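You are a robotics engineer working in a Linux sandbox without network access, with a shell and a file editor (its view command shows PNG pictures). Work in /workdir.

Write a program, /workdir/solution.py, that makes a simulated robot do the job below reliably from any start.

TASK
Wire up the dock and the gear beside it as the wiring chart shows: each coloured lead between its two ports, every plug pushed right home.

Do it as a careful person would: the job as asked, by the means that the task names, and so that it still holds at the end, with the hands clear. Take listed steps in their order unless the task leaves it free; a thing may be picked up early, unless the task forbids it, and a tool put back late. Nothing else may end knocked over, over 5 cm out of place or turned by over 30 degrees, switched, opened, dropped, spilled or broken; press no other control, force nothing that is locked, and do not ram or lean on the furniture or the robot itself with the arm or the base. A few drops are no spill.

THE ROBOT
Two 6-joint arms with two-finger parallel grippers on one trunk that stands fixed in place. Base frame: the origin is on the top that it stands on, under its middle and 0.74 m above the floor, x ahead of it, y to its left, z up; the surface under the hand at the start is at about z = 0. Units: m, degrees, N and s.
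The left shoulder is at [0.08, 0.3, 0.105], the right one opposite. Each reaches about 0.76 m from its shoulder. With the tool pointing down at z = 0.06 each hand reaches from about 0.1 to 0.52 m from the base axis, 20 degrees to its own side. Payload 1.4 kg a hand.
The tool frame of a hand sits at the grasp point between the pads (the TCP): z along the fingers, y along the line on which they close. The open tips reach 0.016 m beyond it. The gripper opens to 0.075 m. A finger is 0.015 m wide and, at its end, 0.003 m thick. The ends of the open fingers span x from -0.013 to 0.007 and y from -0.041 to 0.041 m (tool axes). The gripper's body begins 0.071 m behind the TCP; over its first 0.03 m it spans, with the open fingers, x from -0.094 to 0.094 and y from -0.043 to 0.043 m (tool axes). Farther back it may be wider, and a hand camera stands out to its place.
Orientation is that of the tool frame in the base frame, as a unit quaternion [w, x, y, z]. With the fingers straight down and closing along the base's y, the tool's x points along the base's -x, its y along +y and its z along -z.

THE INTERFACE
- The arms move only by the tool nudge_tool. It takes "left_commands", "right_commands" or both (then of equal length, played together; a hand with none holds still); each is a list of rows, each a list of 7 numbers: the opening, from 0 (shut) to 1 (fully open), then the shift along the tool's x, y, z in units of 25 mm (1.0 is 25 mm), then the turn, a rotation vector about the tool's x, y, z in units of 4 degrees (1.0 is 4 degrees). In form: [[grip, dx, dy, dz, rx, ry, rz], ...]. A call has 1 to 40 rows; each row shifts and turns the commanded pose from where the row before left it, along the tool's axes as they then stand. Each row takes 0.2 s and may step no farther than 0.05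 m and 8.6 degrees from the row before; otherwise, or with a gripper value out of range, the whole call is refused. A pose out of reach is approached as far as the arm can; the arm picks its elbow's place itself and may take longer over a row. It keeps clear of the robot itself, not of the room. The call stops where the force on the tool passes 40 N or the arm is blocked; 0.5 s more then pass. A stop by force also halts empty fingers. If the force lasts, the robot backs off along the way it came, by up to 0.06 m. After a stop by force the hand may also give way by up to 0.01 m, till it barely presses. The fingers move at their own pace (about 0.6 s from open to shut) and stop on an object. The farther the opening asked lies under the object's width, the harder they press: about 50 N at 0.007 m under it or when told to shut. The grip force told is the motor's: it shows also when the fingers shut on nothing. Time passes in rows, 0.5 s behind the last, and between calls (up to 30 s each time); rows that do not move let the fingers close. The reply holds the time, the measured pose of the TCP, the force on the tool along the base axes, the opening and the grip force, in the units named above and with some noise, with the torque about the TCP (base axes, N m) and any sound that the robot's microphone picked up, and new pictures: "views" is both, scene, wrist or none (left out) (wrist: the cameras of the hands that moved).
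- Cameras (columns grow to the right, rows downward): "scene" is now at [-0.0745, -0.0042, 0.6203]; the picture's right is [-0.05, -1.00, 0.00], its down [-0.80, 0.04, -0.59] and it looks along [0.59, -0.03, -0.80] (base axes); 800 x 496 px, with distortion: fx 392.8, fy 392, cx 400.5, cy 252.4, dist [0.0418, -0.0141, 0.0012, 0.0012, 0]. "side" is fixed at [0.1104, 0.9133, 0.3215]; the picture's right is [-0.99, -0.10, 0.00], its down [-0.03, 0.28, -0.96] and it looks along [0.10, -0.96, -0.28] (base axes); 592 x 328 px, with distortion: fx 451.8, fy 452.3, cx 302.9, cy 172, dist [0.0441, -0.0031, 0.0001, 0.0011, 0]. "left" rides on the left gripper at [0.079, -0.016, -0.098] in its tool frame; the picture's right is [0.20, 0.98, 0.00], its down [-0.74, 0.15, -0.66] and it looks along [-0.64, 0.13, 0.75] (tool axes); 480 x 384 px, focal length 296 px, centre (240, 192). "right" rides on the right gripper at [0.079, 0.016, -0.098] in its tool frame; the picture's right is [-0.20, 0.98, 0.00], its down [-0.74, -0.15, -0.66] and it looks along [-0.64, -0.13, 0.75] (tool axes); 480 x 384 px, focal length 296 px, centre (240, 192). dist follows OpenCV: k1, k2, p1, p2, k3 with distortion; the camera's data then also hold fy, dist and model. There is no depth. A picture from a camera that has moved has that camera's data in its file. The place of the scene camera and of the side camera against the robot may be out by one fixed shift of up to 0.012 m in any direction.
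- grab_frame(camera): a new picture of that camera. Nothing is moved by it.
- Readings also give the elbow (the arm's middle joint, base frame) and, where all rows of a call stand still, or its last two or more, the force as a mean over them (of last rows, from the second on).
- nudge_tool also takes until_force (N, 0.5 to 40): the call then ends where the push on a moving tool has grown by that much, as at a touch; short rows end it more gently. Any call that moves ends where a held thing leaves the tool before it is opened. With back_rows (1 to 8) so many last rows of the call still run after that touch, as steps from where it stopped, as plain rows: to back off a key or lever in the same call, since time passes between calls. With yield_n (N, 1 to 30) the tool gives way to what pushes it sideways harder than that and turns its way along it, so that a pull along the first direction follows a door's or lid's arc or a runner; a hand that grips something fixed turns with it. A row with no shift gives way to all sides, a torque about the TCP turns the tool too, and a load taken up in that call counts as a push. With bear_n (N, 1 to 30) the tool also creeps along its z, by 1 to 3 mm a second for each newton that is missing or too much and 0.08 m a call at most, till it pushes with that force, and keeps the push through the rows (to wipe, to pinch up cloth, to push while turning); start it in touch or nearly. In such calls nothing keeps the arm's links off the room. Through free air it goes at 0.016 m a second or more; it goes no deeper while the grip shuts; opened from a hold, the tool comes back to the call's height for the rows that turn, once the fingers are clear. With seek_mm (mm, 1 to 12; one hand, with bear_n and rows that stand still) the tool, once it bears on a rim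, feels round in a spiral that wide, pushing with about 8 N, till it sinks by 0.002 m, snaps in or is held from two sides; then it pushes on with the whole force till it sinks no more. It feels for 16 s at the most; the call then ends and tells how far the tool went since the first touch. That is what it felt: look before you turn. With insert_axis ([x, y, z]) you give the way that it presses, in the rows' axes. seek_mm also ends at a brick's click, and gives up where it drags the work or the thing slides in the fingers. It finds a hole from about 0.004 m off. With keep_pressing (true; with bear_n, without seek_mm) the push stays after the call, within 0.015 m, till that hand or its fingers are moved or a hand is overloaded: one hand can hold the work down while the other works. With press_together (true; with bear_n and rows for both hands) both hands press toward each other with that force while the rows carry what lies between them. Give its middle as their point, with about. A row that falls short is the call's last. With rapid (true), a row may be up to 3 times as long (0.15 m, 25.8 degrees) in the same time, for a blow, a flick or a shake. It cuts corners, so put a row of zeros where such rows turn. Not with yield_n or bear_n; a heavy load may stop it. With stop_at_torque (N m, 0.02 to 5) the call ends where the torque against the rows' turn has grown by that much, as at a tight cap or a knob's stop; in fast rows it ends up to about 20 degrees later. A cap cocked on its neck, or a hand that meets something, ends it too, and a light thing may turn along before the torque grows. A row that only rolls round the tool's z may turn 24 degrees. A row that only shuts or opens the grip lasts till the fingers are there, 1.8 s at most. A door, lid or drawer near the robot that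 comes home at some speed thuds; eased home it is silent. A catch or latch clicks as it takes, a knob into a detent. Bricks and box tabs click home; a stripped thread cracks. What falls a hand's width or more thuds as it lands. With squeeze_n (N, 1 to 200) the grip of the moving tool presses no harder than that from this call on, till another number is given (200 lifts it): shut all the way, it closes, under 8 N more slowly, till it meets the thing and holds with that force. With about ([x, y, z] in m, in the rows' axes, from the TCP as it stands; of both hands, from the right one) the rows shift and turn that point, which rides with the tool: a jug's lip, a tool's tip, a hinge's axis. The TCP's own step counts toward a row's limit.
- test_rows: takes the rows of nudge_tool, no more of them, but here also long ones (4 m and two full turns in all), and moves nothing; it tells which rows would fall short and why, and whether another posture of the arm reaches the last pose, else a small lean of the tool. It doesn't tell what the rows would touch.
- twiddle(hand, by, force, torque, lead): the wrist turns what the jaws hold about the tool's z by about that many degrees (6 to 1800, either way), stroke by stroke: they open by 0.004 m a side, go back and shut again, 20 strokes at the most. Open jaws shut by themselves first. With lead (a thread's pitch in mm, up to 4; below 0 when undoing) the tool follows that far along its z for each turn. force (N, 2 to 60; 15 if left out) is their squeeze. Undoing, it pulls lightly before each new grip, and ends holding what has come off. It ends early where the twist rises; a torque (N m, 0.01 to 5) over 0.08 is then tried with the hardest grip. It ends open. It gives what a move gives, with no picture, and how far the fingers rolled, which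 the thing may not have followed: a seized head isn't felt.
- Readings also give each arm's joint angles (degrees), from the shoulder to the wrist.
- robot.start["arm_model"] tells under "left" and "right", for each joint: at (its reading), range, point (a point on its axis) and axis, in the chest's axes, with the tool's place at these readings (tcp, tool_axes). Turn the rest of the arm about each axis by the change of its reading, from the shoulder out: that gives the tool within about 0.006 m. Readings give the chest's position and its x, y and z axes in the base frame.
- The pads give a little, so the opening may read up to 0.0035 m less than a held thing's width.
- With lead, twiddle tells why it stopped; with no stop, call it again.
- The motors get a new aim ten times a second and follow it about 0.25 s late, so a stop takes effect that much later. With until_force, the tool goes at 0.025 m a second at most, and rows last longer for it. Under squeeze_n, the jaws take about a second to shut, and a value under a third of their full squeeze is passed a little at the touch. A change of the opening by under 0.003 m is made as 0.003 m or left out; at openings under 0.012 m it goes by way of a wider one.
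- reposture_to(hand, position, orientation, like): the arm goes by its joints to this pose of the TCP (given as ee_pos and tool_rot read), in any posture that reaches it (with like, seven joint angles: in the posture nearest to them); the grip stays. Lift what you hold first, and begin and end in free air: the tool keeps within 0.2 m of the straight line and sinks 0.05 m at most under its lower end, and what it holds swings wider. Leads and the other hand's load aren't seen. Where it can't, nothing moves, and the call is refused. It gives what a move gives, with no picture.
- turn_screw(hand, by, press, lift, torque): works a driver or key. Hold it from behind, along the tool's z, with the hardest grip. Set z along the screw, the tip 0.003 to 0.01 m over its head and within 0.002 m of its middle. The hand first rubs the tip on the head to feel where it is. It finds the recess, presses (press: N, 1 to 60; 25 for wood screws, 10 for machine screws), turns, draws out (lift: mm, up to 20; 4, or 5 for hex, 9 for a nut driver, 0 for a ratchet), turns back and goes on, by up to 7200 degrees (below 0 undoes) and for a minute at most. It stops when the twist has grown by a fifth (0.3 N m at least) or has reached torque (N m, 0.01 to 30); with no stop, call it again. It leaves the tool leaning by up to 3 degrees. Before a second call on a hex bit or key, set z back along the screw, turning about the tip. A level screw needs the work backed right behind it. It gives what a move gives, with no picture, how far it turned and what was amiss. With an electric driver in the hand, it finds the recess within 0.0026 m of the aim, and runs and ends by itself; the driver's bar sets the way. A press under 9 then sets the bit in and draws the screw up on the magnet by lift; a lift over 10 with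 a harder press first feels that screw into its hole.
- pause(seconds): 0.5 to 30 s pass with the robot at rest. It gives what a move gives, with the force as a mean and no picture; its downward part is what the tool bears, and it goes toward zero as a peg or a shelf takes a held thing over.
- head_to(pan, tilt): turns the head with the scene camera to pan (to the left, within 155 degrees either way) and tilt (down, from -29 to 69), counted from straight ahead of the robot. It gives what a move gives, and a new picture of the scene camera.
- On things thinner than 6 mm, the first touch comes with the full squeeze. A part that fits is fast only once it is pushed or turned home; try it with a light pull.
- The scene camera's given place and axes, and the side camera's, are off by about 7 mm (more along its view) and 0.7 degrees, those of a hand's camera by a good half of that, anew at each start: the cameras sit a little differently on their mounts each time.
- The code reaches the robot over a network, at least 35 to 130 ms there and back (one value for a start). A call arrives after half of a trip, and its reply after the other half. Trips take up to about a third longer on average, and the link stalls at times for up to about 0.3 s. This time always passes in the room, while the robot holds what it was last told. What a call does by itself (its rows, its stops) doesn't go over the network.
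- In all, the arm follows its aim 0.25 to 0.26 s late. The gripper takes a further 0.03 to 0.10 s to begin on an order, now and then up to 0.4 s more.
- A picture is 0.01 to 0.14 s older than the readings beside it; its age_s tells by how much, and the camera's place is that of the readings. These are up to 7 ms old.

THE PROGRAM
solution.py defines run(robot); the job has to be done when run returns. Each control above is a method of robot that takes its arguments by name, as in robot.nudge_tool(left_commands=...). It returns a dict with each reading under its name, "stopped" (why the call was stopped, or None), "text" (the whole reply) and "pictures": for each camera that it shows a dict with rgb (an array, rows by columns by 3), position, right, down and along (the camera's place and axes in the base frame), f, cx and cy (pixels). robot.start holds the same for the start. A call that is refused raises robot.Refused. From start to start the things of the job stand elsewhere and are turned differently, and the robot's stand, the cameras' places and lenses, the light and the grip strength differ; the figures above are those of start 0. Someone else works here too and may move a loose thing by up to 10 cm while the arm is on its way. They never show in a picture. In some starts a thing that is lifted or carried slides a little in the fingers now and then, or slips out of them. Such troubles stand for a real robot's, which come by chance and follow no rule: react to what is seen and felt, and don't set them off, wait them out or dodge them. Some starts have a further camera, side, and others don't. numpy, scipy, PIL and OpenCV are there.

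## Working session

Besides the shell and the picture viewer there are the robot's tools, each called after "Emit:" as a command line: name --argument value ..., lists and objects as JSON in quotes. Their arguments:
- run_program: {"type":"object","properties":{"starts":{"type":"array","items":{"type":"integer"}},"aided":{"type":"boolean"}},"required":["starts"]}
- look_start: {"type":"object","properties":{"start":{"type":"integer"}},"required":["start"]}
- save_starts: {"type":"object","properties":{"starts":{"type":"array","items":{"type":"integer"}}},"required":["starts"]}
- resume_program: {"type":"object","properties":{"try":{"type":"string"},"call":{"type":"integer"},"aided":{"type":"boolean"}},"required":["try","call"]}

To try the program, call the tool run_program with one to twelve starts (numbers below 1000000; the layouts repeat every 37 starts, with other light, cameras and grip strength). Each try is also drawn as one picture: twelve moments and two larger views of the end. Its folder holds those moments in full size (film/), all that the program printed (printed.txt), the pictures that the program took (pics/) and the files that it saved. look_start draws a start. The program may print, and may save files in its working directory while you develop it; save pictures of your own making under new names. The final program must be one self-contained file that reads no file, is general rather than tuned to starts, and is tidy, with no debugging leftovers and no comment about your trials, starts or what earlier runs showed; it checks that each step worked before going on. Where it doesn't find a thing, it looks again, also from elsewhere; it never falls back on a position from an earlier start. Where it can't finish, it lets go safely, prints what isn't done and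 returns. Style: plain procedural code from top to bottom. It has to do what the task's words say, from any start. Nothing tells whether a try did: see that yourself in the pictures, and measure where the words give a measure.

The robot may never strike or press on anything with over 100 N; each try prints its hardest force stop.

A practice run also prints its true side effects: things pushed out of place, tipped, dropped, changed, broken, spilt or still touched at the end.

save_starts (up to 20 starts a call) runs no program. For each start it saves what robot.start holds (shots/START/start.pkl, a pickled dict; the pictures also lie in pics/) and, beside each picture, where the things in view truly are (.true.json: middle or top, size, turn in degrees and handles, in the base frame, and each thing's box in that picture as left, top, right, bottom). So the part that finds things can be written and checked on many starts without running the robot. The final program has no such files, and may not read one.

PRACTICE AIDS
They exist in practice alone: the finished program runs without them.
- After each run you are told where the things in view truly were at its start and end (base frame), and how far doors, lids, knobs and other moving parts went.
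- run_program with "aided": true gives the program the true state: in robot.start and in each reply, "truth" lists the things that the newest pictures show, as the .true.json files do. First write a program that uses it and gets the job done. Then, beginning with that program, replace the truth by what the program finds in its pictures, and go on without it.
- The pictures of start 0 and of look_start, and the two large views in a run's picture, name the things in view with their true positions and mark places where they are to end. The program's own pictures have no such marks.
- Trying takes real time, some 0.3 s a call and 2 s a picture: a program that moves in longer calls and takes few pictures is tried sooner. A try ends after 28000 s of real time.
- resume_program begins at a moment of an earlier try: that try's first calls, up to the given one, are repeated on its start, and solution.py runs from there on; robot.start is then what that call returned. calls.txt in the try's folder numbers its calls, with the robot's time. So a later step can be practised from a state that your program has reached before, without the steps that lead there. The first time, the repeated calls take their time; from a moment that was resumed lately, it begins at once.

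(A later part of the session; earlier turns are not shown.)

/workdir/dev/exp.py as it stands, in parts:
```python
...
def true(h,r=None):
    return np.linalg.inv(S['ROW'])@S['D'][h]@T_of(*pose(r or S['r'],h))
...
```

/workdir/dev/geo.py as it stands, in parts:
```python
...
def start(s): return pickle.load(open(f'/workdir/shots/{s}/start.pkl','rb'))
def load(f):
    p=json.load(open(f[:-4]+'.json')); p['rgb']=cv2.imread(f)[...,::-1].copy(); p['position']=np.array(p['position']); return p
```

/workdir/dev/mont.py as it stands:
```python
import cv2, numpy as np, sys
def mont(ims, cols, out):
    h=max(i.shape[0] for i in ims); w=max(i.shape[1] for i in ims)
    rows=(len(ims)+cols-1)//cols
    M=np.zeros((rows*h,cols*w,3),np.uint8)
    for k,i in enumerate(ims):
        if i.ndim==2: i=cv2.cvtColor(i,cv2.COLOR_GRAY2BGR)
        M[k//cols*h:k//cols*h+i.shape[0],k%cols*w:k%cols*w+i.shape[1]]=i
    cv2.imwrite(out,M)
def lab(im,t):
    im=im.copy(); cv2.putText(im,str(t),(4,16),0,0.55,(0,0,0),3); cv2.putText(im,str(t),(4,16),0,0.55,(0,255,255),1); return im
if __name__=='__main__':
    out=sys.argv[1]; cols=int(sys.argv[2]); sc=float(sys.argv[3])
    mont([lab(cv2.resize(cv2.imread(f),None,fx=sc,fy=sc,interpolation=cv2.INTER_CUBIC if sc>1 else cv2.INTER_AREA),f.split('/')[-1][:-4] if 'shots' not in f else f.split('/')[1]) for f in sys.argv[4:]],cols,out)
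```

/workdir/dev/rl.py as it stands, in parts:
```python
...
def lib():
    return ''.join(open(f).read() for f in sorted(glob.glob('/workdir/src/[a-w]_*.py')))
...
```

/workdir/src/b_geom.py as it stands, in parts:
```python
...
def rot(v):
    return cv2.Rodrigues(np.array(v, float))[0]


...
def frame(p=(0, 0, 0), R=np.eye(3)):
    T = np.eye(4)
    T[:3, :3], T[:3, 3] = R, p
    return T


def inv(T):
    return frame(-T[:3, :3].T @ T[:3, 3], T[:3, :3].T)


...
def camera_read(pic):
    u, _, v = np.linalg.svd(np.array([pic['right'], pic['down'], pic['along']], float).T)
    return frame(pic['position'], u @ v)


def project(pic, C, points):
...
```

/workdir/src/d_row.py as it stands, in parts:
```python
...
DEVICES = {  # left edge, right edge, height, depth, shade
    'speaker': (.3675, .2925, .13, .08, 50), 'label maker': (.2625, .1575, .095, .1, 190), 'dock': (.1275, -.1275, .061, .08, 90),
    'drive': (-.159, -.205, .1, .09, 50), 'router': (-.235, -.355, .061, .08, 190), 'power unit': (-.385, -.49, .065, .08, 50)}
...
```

View /workdir/v/a.png

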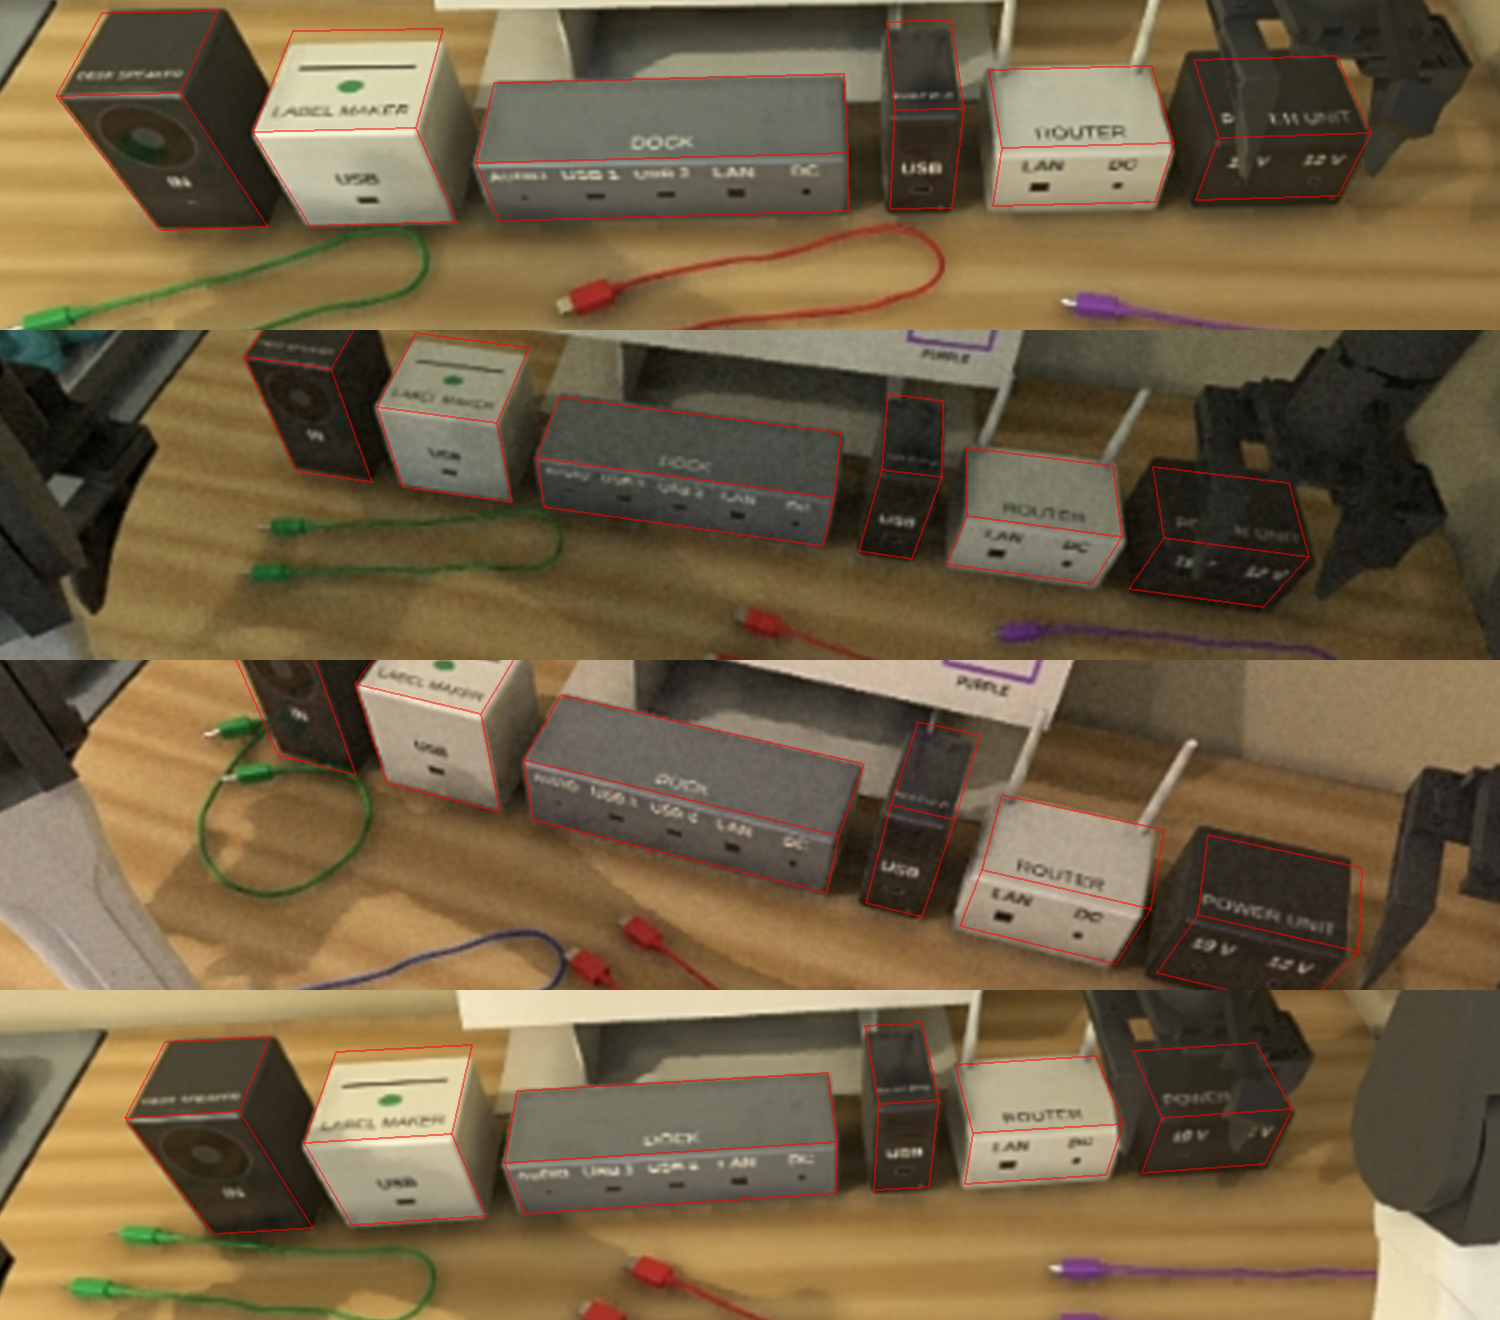

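```bash
cd /workdir/dev; cat > sc3.py <<'E'
from rl import *
exec(lib())
np.set_printoptions(precision=3,suppress=True,linewidth=170)
rows=pickle.load(open('rows.pkl','rb')); P={}
for s in range(37):
    p=pickle.load(open(f'../shots/{s}/start.pkl','rb'))['pictures']['scene']; b=rows[s]; P[s]=p,inv(frame([b[0],b[1],0],rot([0,0,b[2]])))@camera_read(p)
def tri(obs):
    return least_squares(lambda X:np.concatenate([project(*P[s],X)[0]-uv for s,uv in obs.items()]),[.1,0,.2]).x
for o in ({2:(261,157),5:(331,157),1:(246,180),0:(248,149)},{2:(457,156),5:(504,154),1:(450,171),0:(449,147)},{2:(263,68),5:(340,68),1:(253,98),0:(243,56)},{2:(448,65),5:(514,74),1:(440,86),0:(440,54)}): print(tri(o))
def rect(s,x0,lean):
    v,u=np.mgrid[:220,:300]; z=.38-v*.0015; X=np.stack([x0+(z-.1)*lean,.19-u*.0015,z],-1); uv=np.float32(project(*P[s],X)).reshape(220,300,2)
    return cv2.remap(P[s][0]['rgb'],uv[...,0],uv[...,1],cv2.INTER_CUBIC)
best=[]
for x0 in (.1,.115,.13,.145,.16,.175,.19):
    for lean in (0,.1,.2,.3):
        I=np.array([cv2.GaussianBlur(rect(s,x0,lean)[70:170,40:280,2].astype(np.float32),(0,0),2).ravel() for s in (1,2,8,11,12,13,21,26,28,29,32,33,34)]); I-=I.mean(1,keepdims=True); I/=np.linalg.norm(I,axis=1,keepdims=True)
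        best.append(((I@I.T).mean().round(3),x0,lean))
print(sorted(best)[-6:])
_,x0,lean=max(best)
mont([lab(rect(s,x0,lean)[...,::-1],s) for s in (0,1,2,8,11,12,13,21,26,28,29,32,33,34,35)],5,'/workdir/v/a.png')
E
python3 sc3.py
```

```text
[ 0.556  0.336 -0.253]
[ 0.139 -0.26   0.074]
[0.222 0.139 0.235]
[ 0.164 -0.228  0.262]
[(np.float32(0.495), 0.19, 0.1), (np.float32(0.502), 0.175, 0.2), (np.float32(0.512), 0.16, 0.3), (np.float32(0.52), 0.19, 0.2), (np.float32(0.522), 0.175, 0.3), (np.float32(0.533), 0.19, 0.3)]
```

View /workdir/v/a.png

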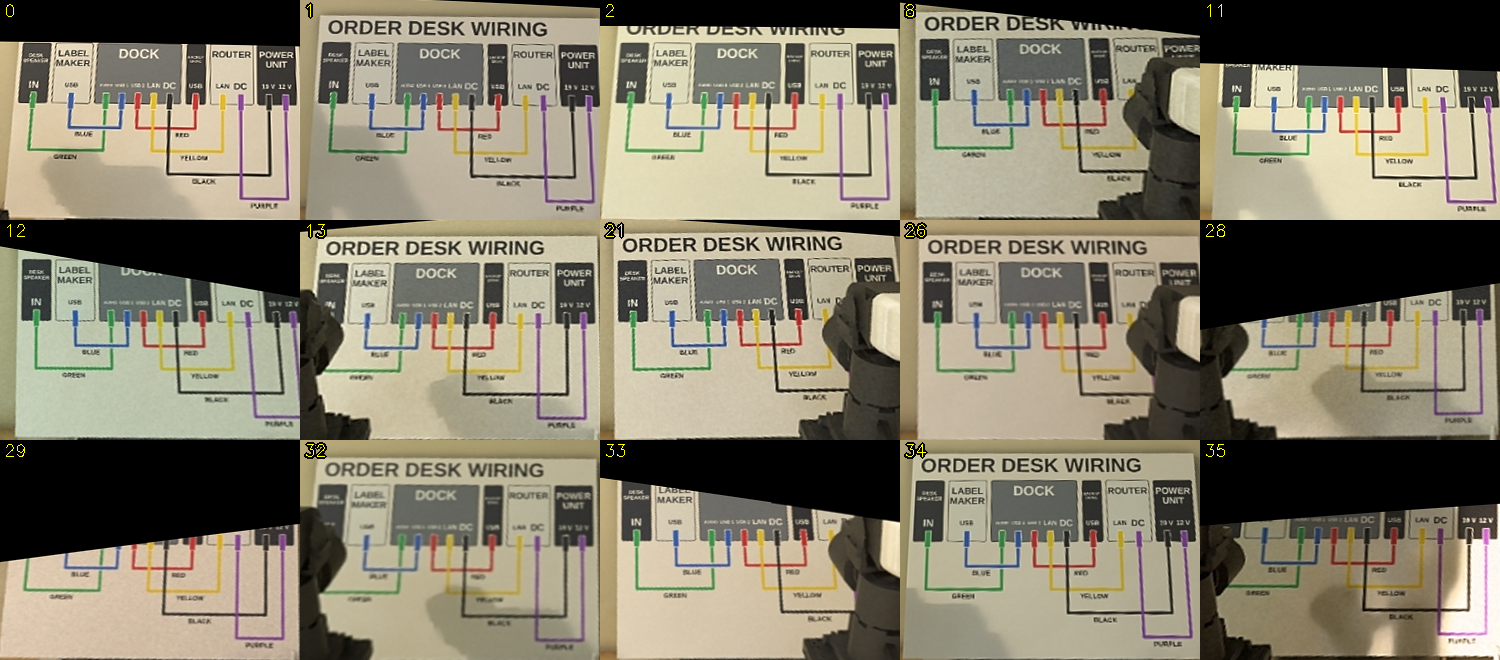

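```bash
cd /workdir/dev; cat > sc4.py <<'E'
from rl import *
import json
exec(lib())
rows=pickle.load(open('rows.pkl','rb'))
def rect(p,C,res=.002):
    v,u=np.mgrid[:int(.8/res),:int(1.4/res)]; X=np.stack([.2-v*res,.65-u*res,0*u],-1); uv=np.float32(project(p,C,X)).reshape(*u.shape,2)
    return cv2.remap(p['rgb'],uv[...,0],uv[...,1],cv2.INTER_CUBIC)
ims=[]; acc=[]
big=np.full((700,1400,3),255,np.uint8)
for l,r,h,d,_ in DEVICES.values(): cv2.rectangle(big,(int((.65-l)*1000),int((.2-d)*1000)),(int((.65-r)*1000),200),(0,0,0))
col=dict(green=(0,160,0),blue=(255,80,0),red=(0,0,255),yellow=(0,200,200),purple=(200,0,200),black=(0,0,0))
allp={}
for s in range(37):
    p=pickle.load(open(f'../shots/{s}/start.pkl','rb'))['pictures']['scene']; b=rows[s].copy(); C=inv(frame([b[0],b[1],0],rot([0,0,b[2]])))@camera_read(p)
    acc.append(rect(p,C)); b[0]=.42 if b[0]<.445 else .47; allp[s]=[]
    for t in json.load(open(f'../shots/{s}/pics/000_scene.true.json'))['things']:
        if 'plug' in t['name']:
            x,y=t['centre'][0]-b[0],t['centre'][1]-b[1]; a=np.radians(90+t['yaw']); d=np.array([np.sin(a),np.cos(a)])*20; c=np.array([(.65-y)*1000,(.2-x)*1000])
            cv2.arrowedLine(big,tuple(np.int32(c+d)),tuple(np.int32(c-d)),col[t['name'].split()[0]],1,tipLength=.2); allp[s].append((t['name'],x,y,t['yaw'],t['tilt'],t['centre'][2]))
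            if x>-.035 or abs(t['yaw'])>45 or abs(t['tilt']-90)>5 or t['centre'][2]>.008: print(s,t['name'],'%.3f %.3f'%(x,y),t['yaw'],t['tilt'],t['centre'][2],end=' | ')
A=np.array(acc,np.float32); A[A.sum(-1)==0]=np.nan
M=np.nan_to_num(np.nanpercentile(A[::2],50,axis=0)).astype(np.uint8)
M=cv2.resize(M[...,::-1],None,fx=2,fy=2)[:700]
cv2.imwrite('../v/a.png',np.uint8(np.where(big.min(2,keepdims=True)<255,big,M*.6+100)))
E
python3 sc4.py 2>/dev/null
```

```text
0 red plug -0.015 -0.035 24.0 90 0.006 | 3 red plug -0.025 -0.022 15.0 90 0.006 | 5 green plug -0.026 0.435 -3.0 90 0.006 | 5 green plug 0.025 0.424 -3.0 90 0.006 | 8 purple plug -0.007 -0.203 -3.0 90 0.007 | 12 green plug -0.009 0.414 0.0 90 0.006 | 12 green plug 0.043 0.406 0.0 90 0.006 | 18 green plug -0.034 0.327 -38.0 90 0.006 | 18 red plug -0.016 0.059 26.0 90 0.006 | 19 purple plug -0.019 -0.304 25.0 90 0.007 | 21 green plug -0.137 0.483 87.0 88 0.006 | 21 green plug -0.144 0.542 49.0 90 0.006 | 29 green plug -0.035 0.373 33.0 90 0.006 | 29 green plug 0.009 0.417 40.0 90 0.006 | 30 green plug -0.030 0.368 -24.0 90 0.006 | 31 green plug 0.003 0.414 -10.0 90 0.006 | 33 green plug 0.012 0.428 10.0 90 0.006 | 33 red plug -0.035 -0.078 -14.0 90 0.006 | 34 green plug -0.021 0.395 -18.0 90 0.006 | 35 red plug -0.030 -0.012 -6.0 90 0.006 | 36 green plug 0.010 0.411 -2.0 90 0.006 | 
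```

View /workdir/v/a.png

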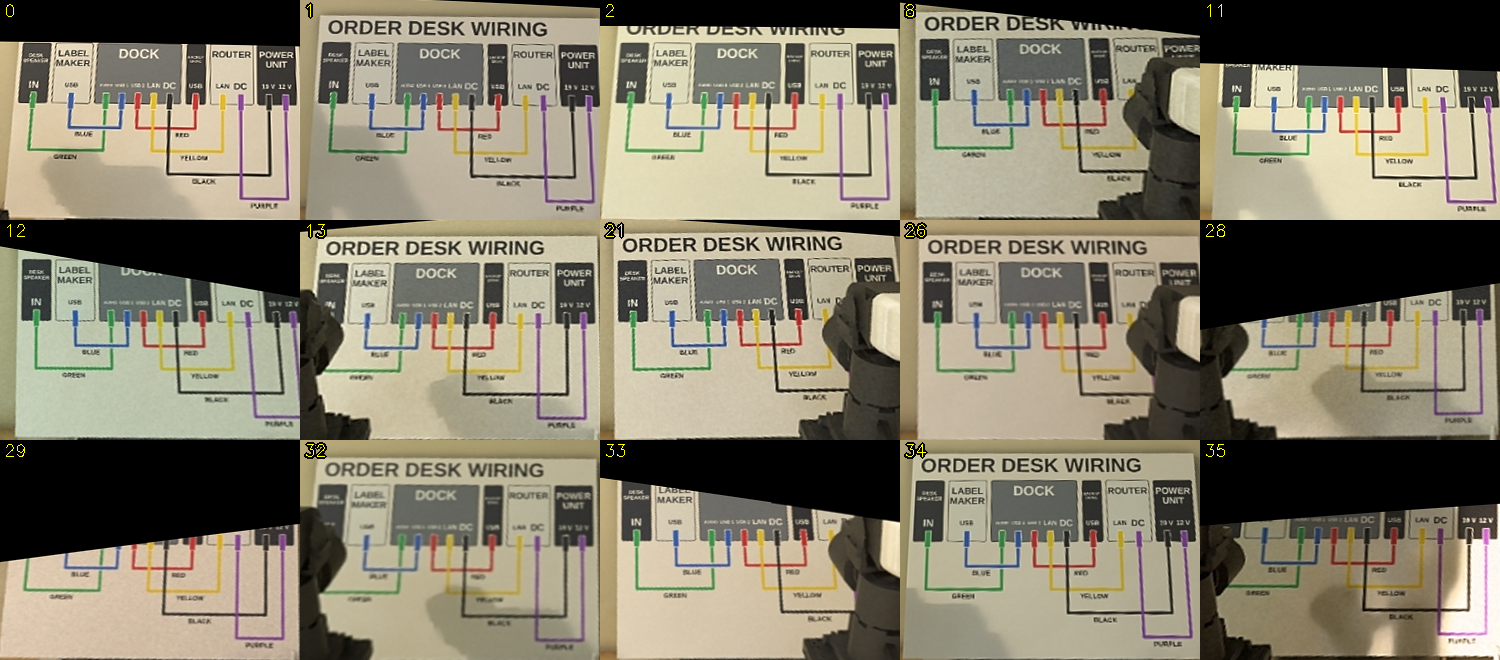

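```bash
cd /workdir/dev; rm -f ../v/a.png; sed -i 's/^A=np.array(acc.*$/A=np.array(acc)/; s/^M=np.nan_to_num.*$/M=np.median(A,0).astype(np.uint8)/' sc4.py; python3 sc4.py 2>&1 | tail -c 300; ls ../v/a.png
```

```text
 in <module>
    cv2.imwrite('../v/a.png',np.uint8(np.where(big.min(2,keepdims=True)<255,big,M*.6+100)))
                                      ~~~~~~~~^^^^^^^^^^^^^^^^^^^^^^^^^^^^^^^^^^^^^^^^^^^
ValueError: operands could not be broadcast together with shapes (700,1400,1) (700,1400,3) (700,1398,3) ls: cannot access '../v/a.png': No such file or directory
```

View /workdir/v/a.png

```text
The path /workdir/v/a.png does not exist. Please provide a valid path.
```

```bash
cd /workdir; ls; ls src dev runs; wc -l src/*; cat mk; cat src/a_head.py src/b_geom.py src/c_arm.py
```

```text
dev
mk
pics
runs
shots
solution.py
src
start0
v
dev:
ba.pkl
ba.py
base.py
cal1.py
cal2.py
exp.py
fing.pkl
fing.py
fing2.py
geo.py
kin.py
mont.py
pf1.py
pf2.py
rl.py
rowloc.py
rows.pkl
sc1.py
sc2.py
sc3.py
sc4.py
stiff.py
wm.py

runs:
002_start1
004_start0
005_start0
006_start0
007_start0
008_start0
009_start0
010_start0
011_start0
012_start0
013_start0
014_start0

src:
a_head.py
b_geom.py
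c_arm.py
d_row.py
d_scene.py
e_cal.py
f_move.py
g_finger.py
h_plug.py
t1.py
t2.py
t3.py
x_dbg.py
    6 src/a_head.py
   82 src/b_geom.py
   76 src/c_arm.py
  129 src/d_row.py
   31 src/d_scene.py
   49 src/e_cal.py
   85 src/f_move.py
   49 src/g_finger.py
   95 src/h_plug.py
   17 src/t1.py
   31 src/t2.py
   18 src/t3.py
   33 src/x_dbg.py
  701 total
#!/bin/bash
cd /workdir/src; cat [a-w]_*.py x_dbg.py $1 > ../solution.py
import numpy as np
import cv2
from scipy.optimize import least_squares

HANDS = ('left', 'right')
S = {}


# ---------------------------------------------------------------- geometry

def rot(v):
    return cv2.Rodrigues(np.array(v, float))[0]


def turn_of(R):
    """Rotation vector of a rotation matrix."""
    v = np.array([R[2, 1] - R[1, 2], R[0, 2] - R[2, 0], R[1, 0] - R[0, 1]]) / 2
    s, c = np.linalg.norm(v), (np.trace(R) - 1) / 2
    return v * np.arctan2(s, c) / s if s > 1e-7 else cv2.Rodrigues(np.ascontiguousarray(R))[0].ravel()


def frame(p=(0, 0, 0), R=np.eye(3)):
    T = np.eye(4)
    T[:3, :3], T[:3, 3] = R, p
    return T


def inv(T):
    return frame(-T[:3, :3].T @ T[:3, 3], T[:3, :3].T)


def apply(T, points):
    return np.asarray(points) @ T[:3, :3].T + T[:3, 3]


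def moved(T, x):
    """T shifted by x[:3] and turned about its own origin by x[3:], both in the outer frame."""
    return frame(T[:3, 3] + x[:3], rot(x[3:6]) @ T[:3, :3])


def shifted(T, dx=0., dy=0., dz=0.):
    return frame(T[:3, 3] + [dx, dy, dz], T[:3, :3])


def gap(A, B):
    """The shift and turn that take A to B."""
    return np.r_[B[:3, 3] - A[:3, 3], turn_of(B[:3, :3] @ A[:3, :3].T)]


def about(axis, degrees):
    return rot(np.eye(3)[axis] * np.radians(degrees))


def tool_rot(yaw, tilt):
    """Fingers down, leaning forward by tilt, with forward turned to the heading yaw."""
    return about(2, yaw) @ about(1, -tilt) @ np.diag([-1., 1, -1])


def heading(v):
    return np.degrees(np.arctan2(v[1], v[0]))


def wrap(degrees):
    return (degrees + 180) % 360 - 180


def pose_read(reply, hand):
    w, *v = reply[hand + '_tool_rot']
    n = np.linalg.norm(v)
    return frame(reply[hand + '_ee_pos'], rot(np.array(v) / max(n, 1e-9) * 2 * np.arctan2(n, w)))


def camera_read(pic):
    u, _, v = np.linalg.svd(np.array([pic['right'], pic['down'], pic['along']], float).T)
    return frame(pic['position'], u @ v)


def project(pic, C, points):
    c = (np.reshape(points, (-1, 3)) - C[:3, 3]) @ C[:3, :3]
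    n = c[:, :2] / np.maximum(c[:, 2:], 1e-3)
    if 'dist' in pic:
        k1, k2, p1, p2, k3 = pic['dist']
        n = np.clip(n, -1.6, 1.6)
        x, y = n.T
        r = x * x + y * y
        n = np.c_[x * k + 2 * p1 * x * y + p2 * (r + 2 * x * x), y * k + p1 * (r + 2 * y * y) + 2 * p2 * x * y]
    return n * [pic['f'], pic.get('fy', pic['f'])] + [pic['cx'] - .5, pic['cy'] - .5]


# ---------------------------------------------------------------- the arms' model
# The world frame stands on the desk under the dock's USB 2 port: x into the devices, y to the left.
# S['cal'] holds where that frame lies, and for each hand the errors of its joints and of its camera's mount.

JOINTS = [0, 1, 3, 4, 5, 6]
CAL_SPREAD = np.r_[.03, .03, .06, ([.04] * 6 + [.004] * 3 + [.008] * 3) * 2]


def joints_read(reply, hand):
    return np.radians(reply[hand + '_joint angles'])[JOINTS]


def load_arm(start, hand):
    m = start['arm_model'][hand]
    chest = frame(start['chest position'], np.array(start['chest axes'], float).T)
    axes = np.array(m['axis'], float)[JOINTS] @ chest[:3, :3].T
    u, _, v = np.linalg.svd(np.array(m['tool_axes'], float).T)
    return dict(at=np.radians(m['at'])[JOINTS], range=np.radians(m['range'])[JOINTS], axes=axes / np.linalg.norm(axes, axis=1)[:, None],
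                points=apply(chest, np.array(m['point'], float)[JOINTS]), tool=chest @ frame(m['tcp'], u @ v))


def forward(hand, q):
    """The tool's pose in the base frame, the joints' axes and a point on each."""
    arm = S['arm'][hand]
    R, p, axes, points = np.eye(3), np.zeros(3), np.empty((6, 3)), np.empty((6, 3))
    for i, angle in enumerate(q - arm['at']):
        axes[i], points[i] = R @ arm['axes'][i], R @ arm['points'][i] + p
        R = R @ rot(arm['axes'][i] * angle)
        p = points[i] - R @ arm['points'][i]
    return frame(p, R) @ arm['tool'], axes, points


def cal_part(hand, cal=None):
    cal = S['cal'] if cal is None else cal
    k = 3 + 12 * HANDS.index(hand)
    return cal[k:k + 6], moved(np.eye(4), cal[k + 6:k + 12])


def world_from_base(cal=None):
    cal = S['cal'] if cal is None else cal
    return inv(frame([cal[0], cal[1], 0], rot([0, 0, cal[2]])))


def tool_at(hand, q, cal=None):
    """Where the tool truly is, in the world frame, when the joints read q."""
    return world_from_base(cal) @ forward(hand, q + cal_part(hand, cal)[0])[0]


def joints_for(hand, T, q=None, margin=3.):
    """The joint readings that put the tool truly at T, or None where the arm can't reach it."""
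    arm, errors = S['arm'][hand], cal_part(hand)[0]
    goal = inv(world_from_base()) @ T
    if q is None:
        bearing = heading(goal[:3, 3] - .16 * goal[:3, 2] - .04 * goal[:3, 0] - arm['points'][0])
        local = about(2, -bearing) @ goal[:3, :3]
        q = np.radians([-bearing, 30, 70, 70, 90, wrap(heading(local[:, 1]) - 90)])
    for _ in range(30):
        at, axes, points = forward(hand, q + errors)
        miss = gap(at, goal)
        if np.abs(miss).max() < 2e-5:
            low, high = arm['range'].T + np.radians([[margin], [-margin]])
            return q if np.all((q > low) & (q < high)) else None
        J = np.c_[np.cross(axes, at[:3, 3] - points), axes].T
        step = np.linalg.solve(J.T @ J + 1e-5 * np.eye(6), J.T @ miss)
        q = q + step / max(1, np.abs(step).max() / .5)
    return None


def exact_joints(reply, hand):
    """The joint readings, refined by the finer reading of the tool's pose."""
    q = joints_read(reply, hand)
    at, axes, points = forward(hand, q)
    J = np.c_[np.cross(axes, at[:3, 3] - points), axes].T * np.c_[[5, 5, 5, 1, 1, 1]]
    return q + np.linalg.solve(J.T @ J + 1e-3 * np.eye(6), J.T @ (gap(at, pose_read(reply, hand)) * [5, 5, 5, 1, 1, 1]))
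```

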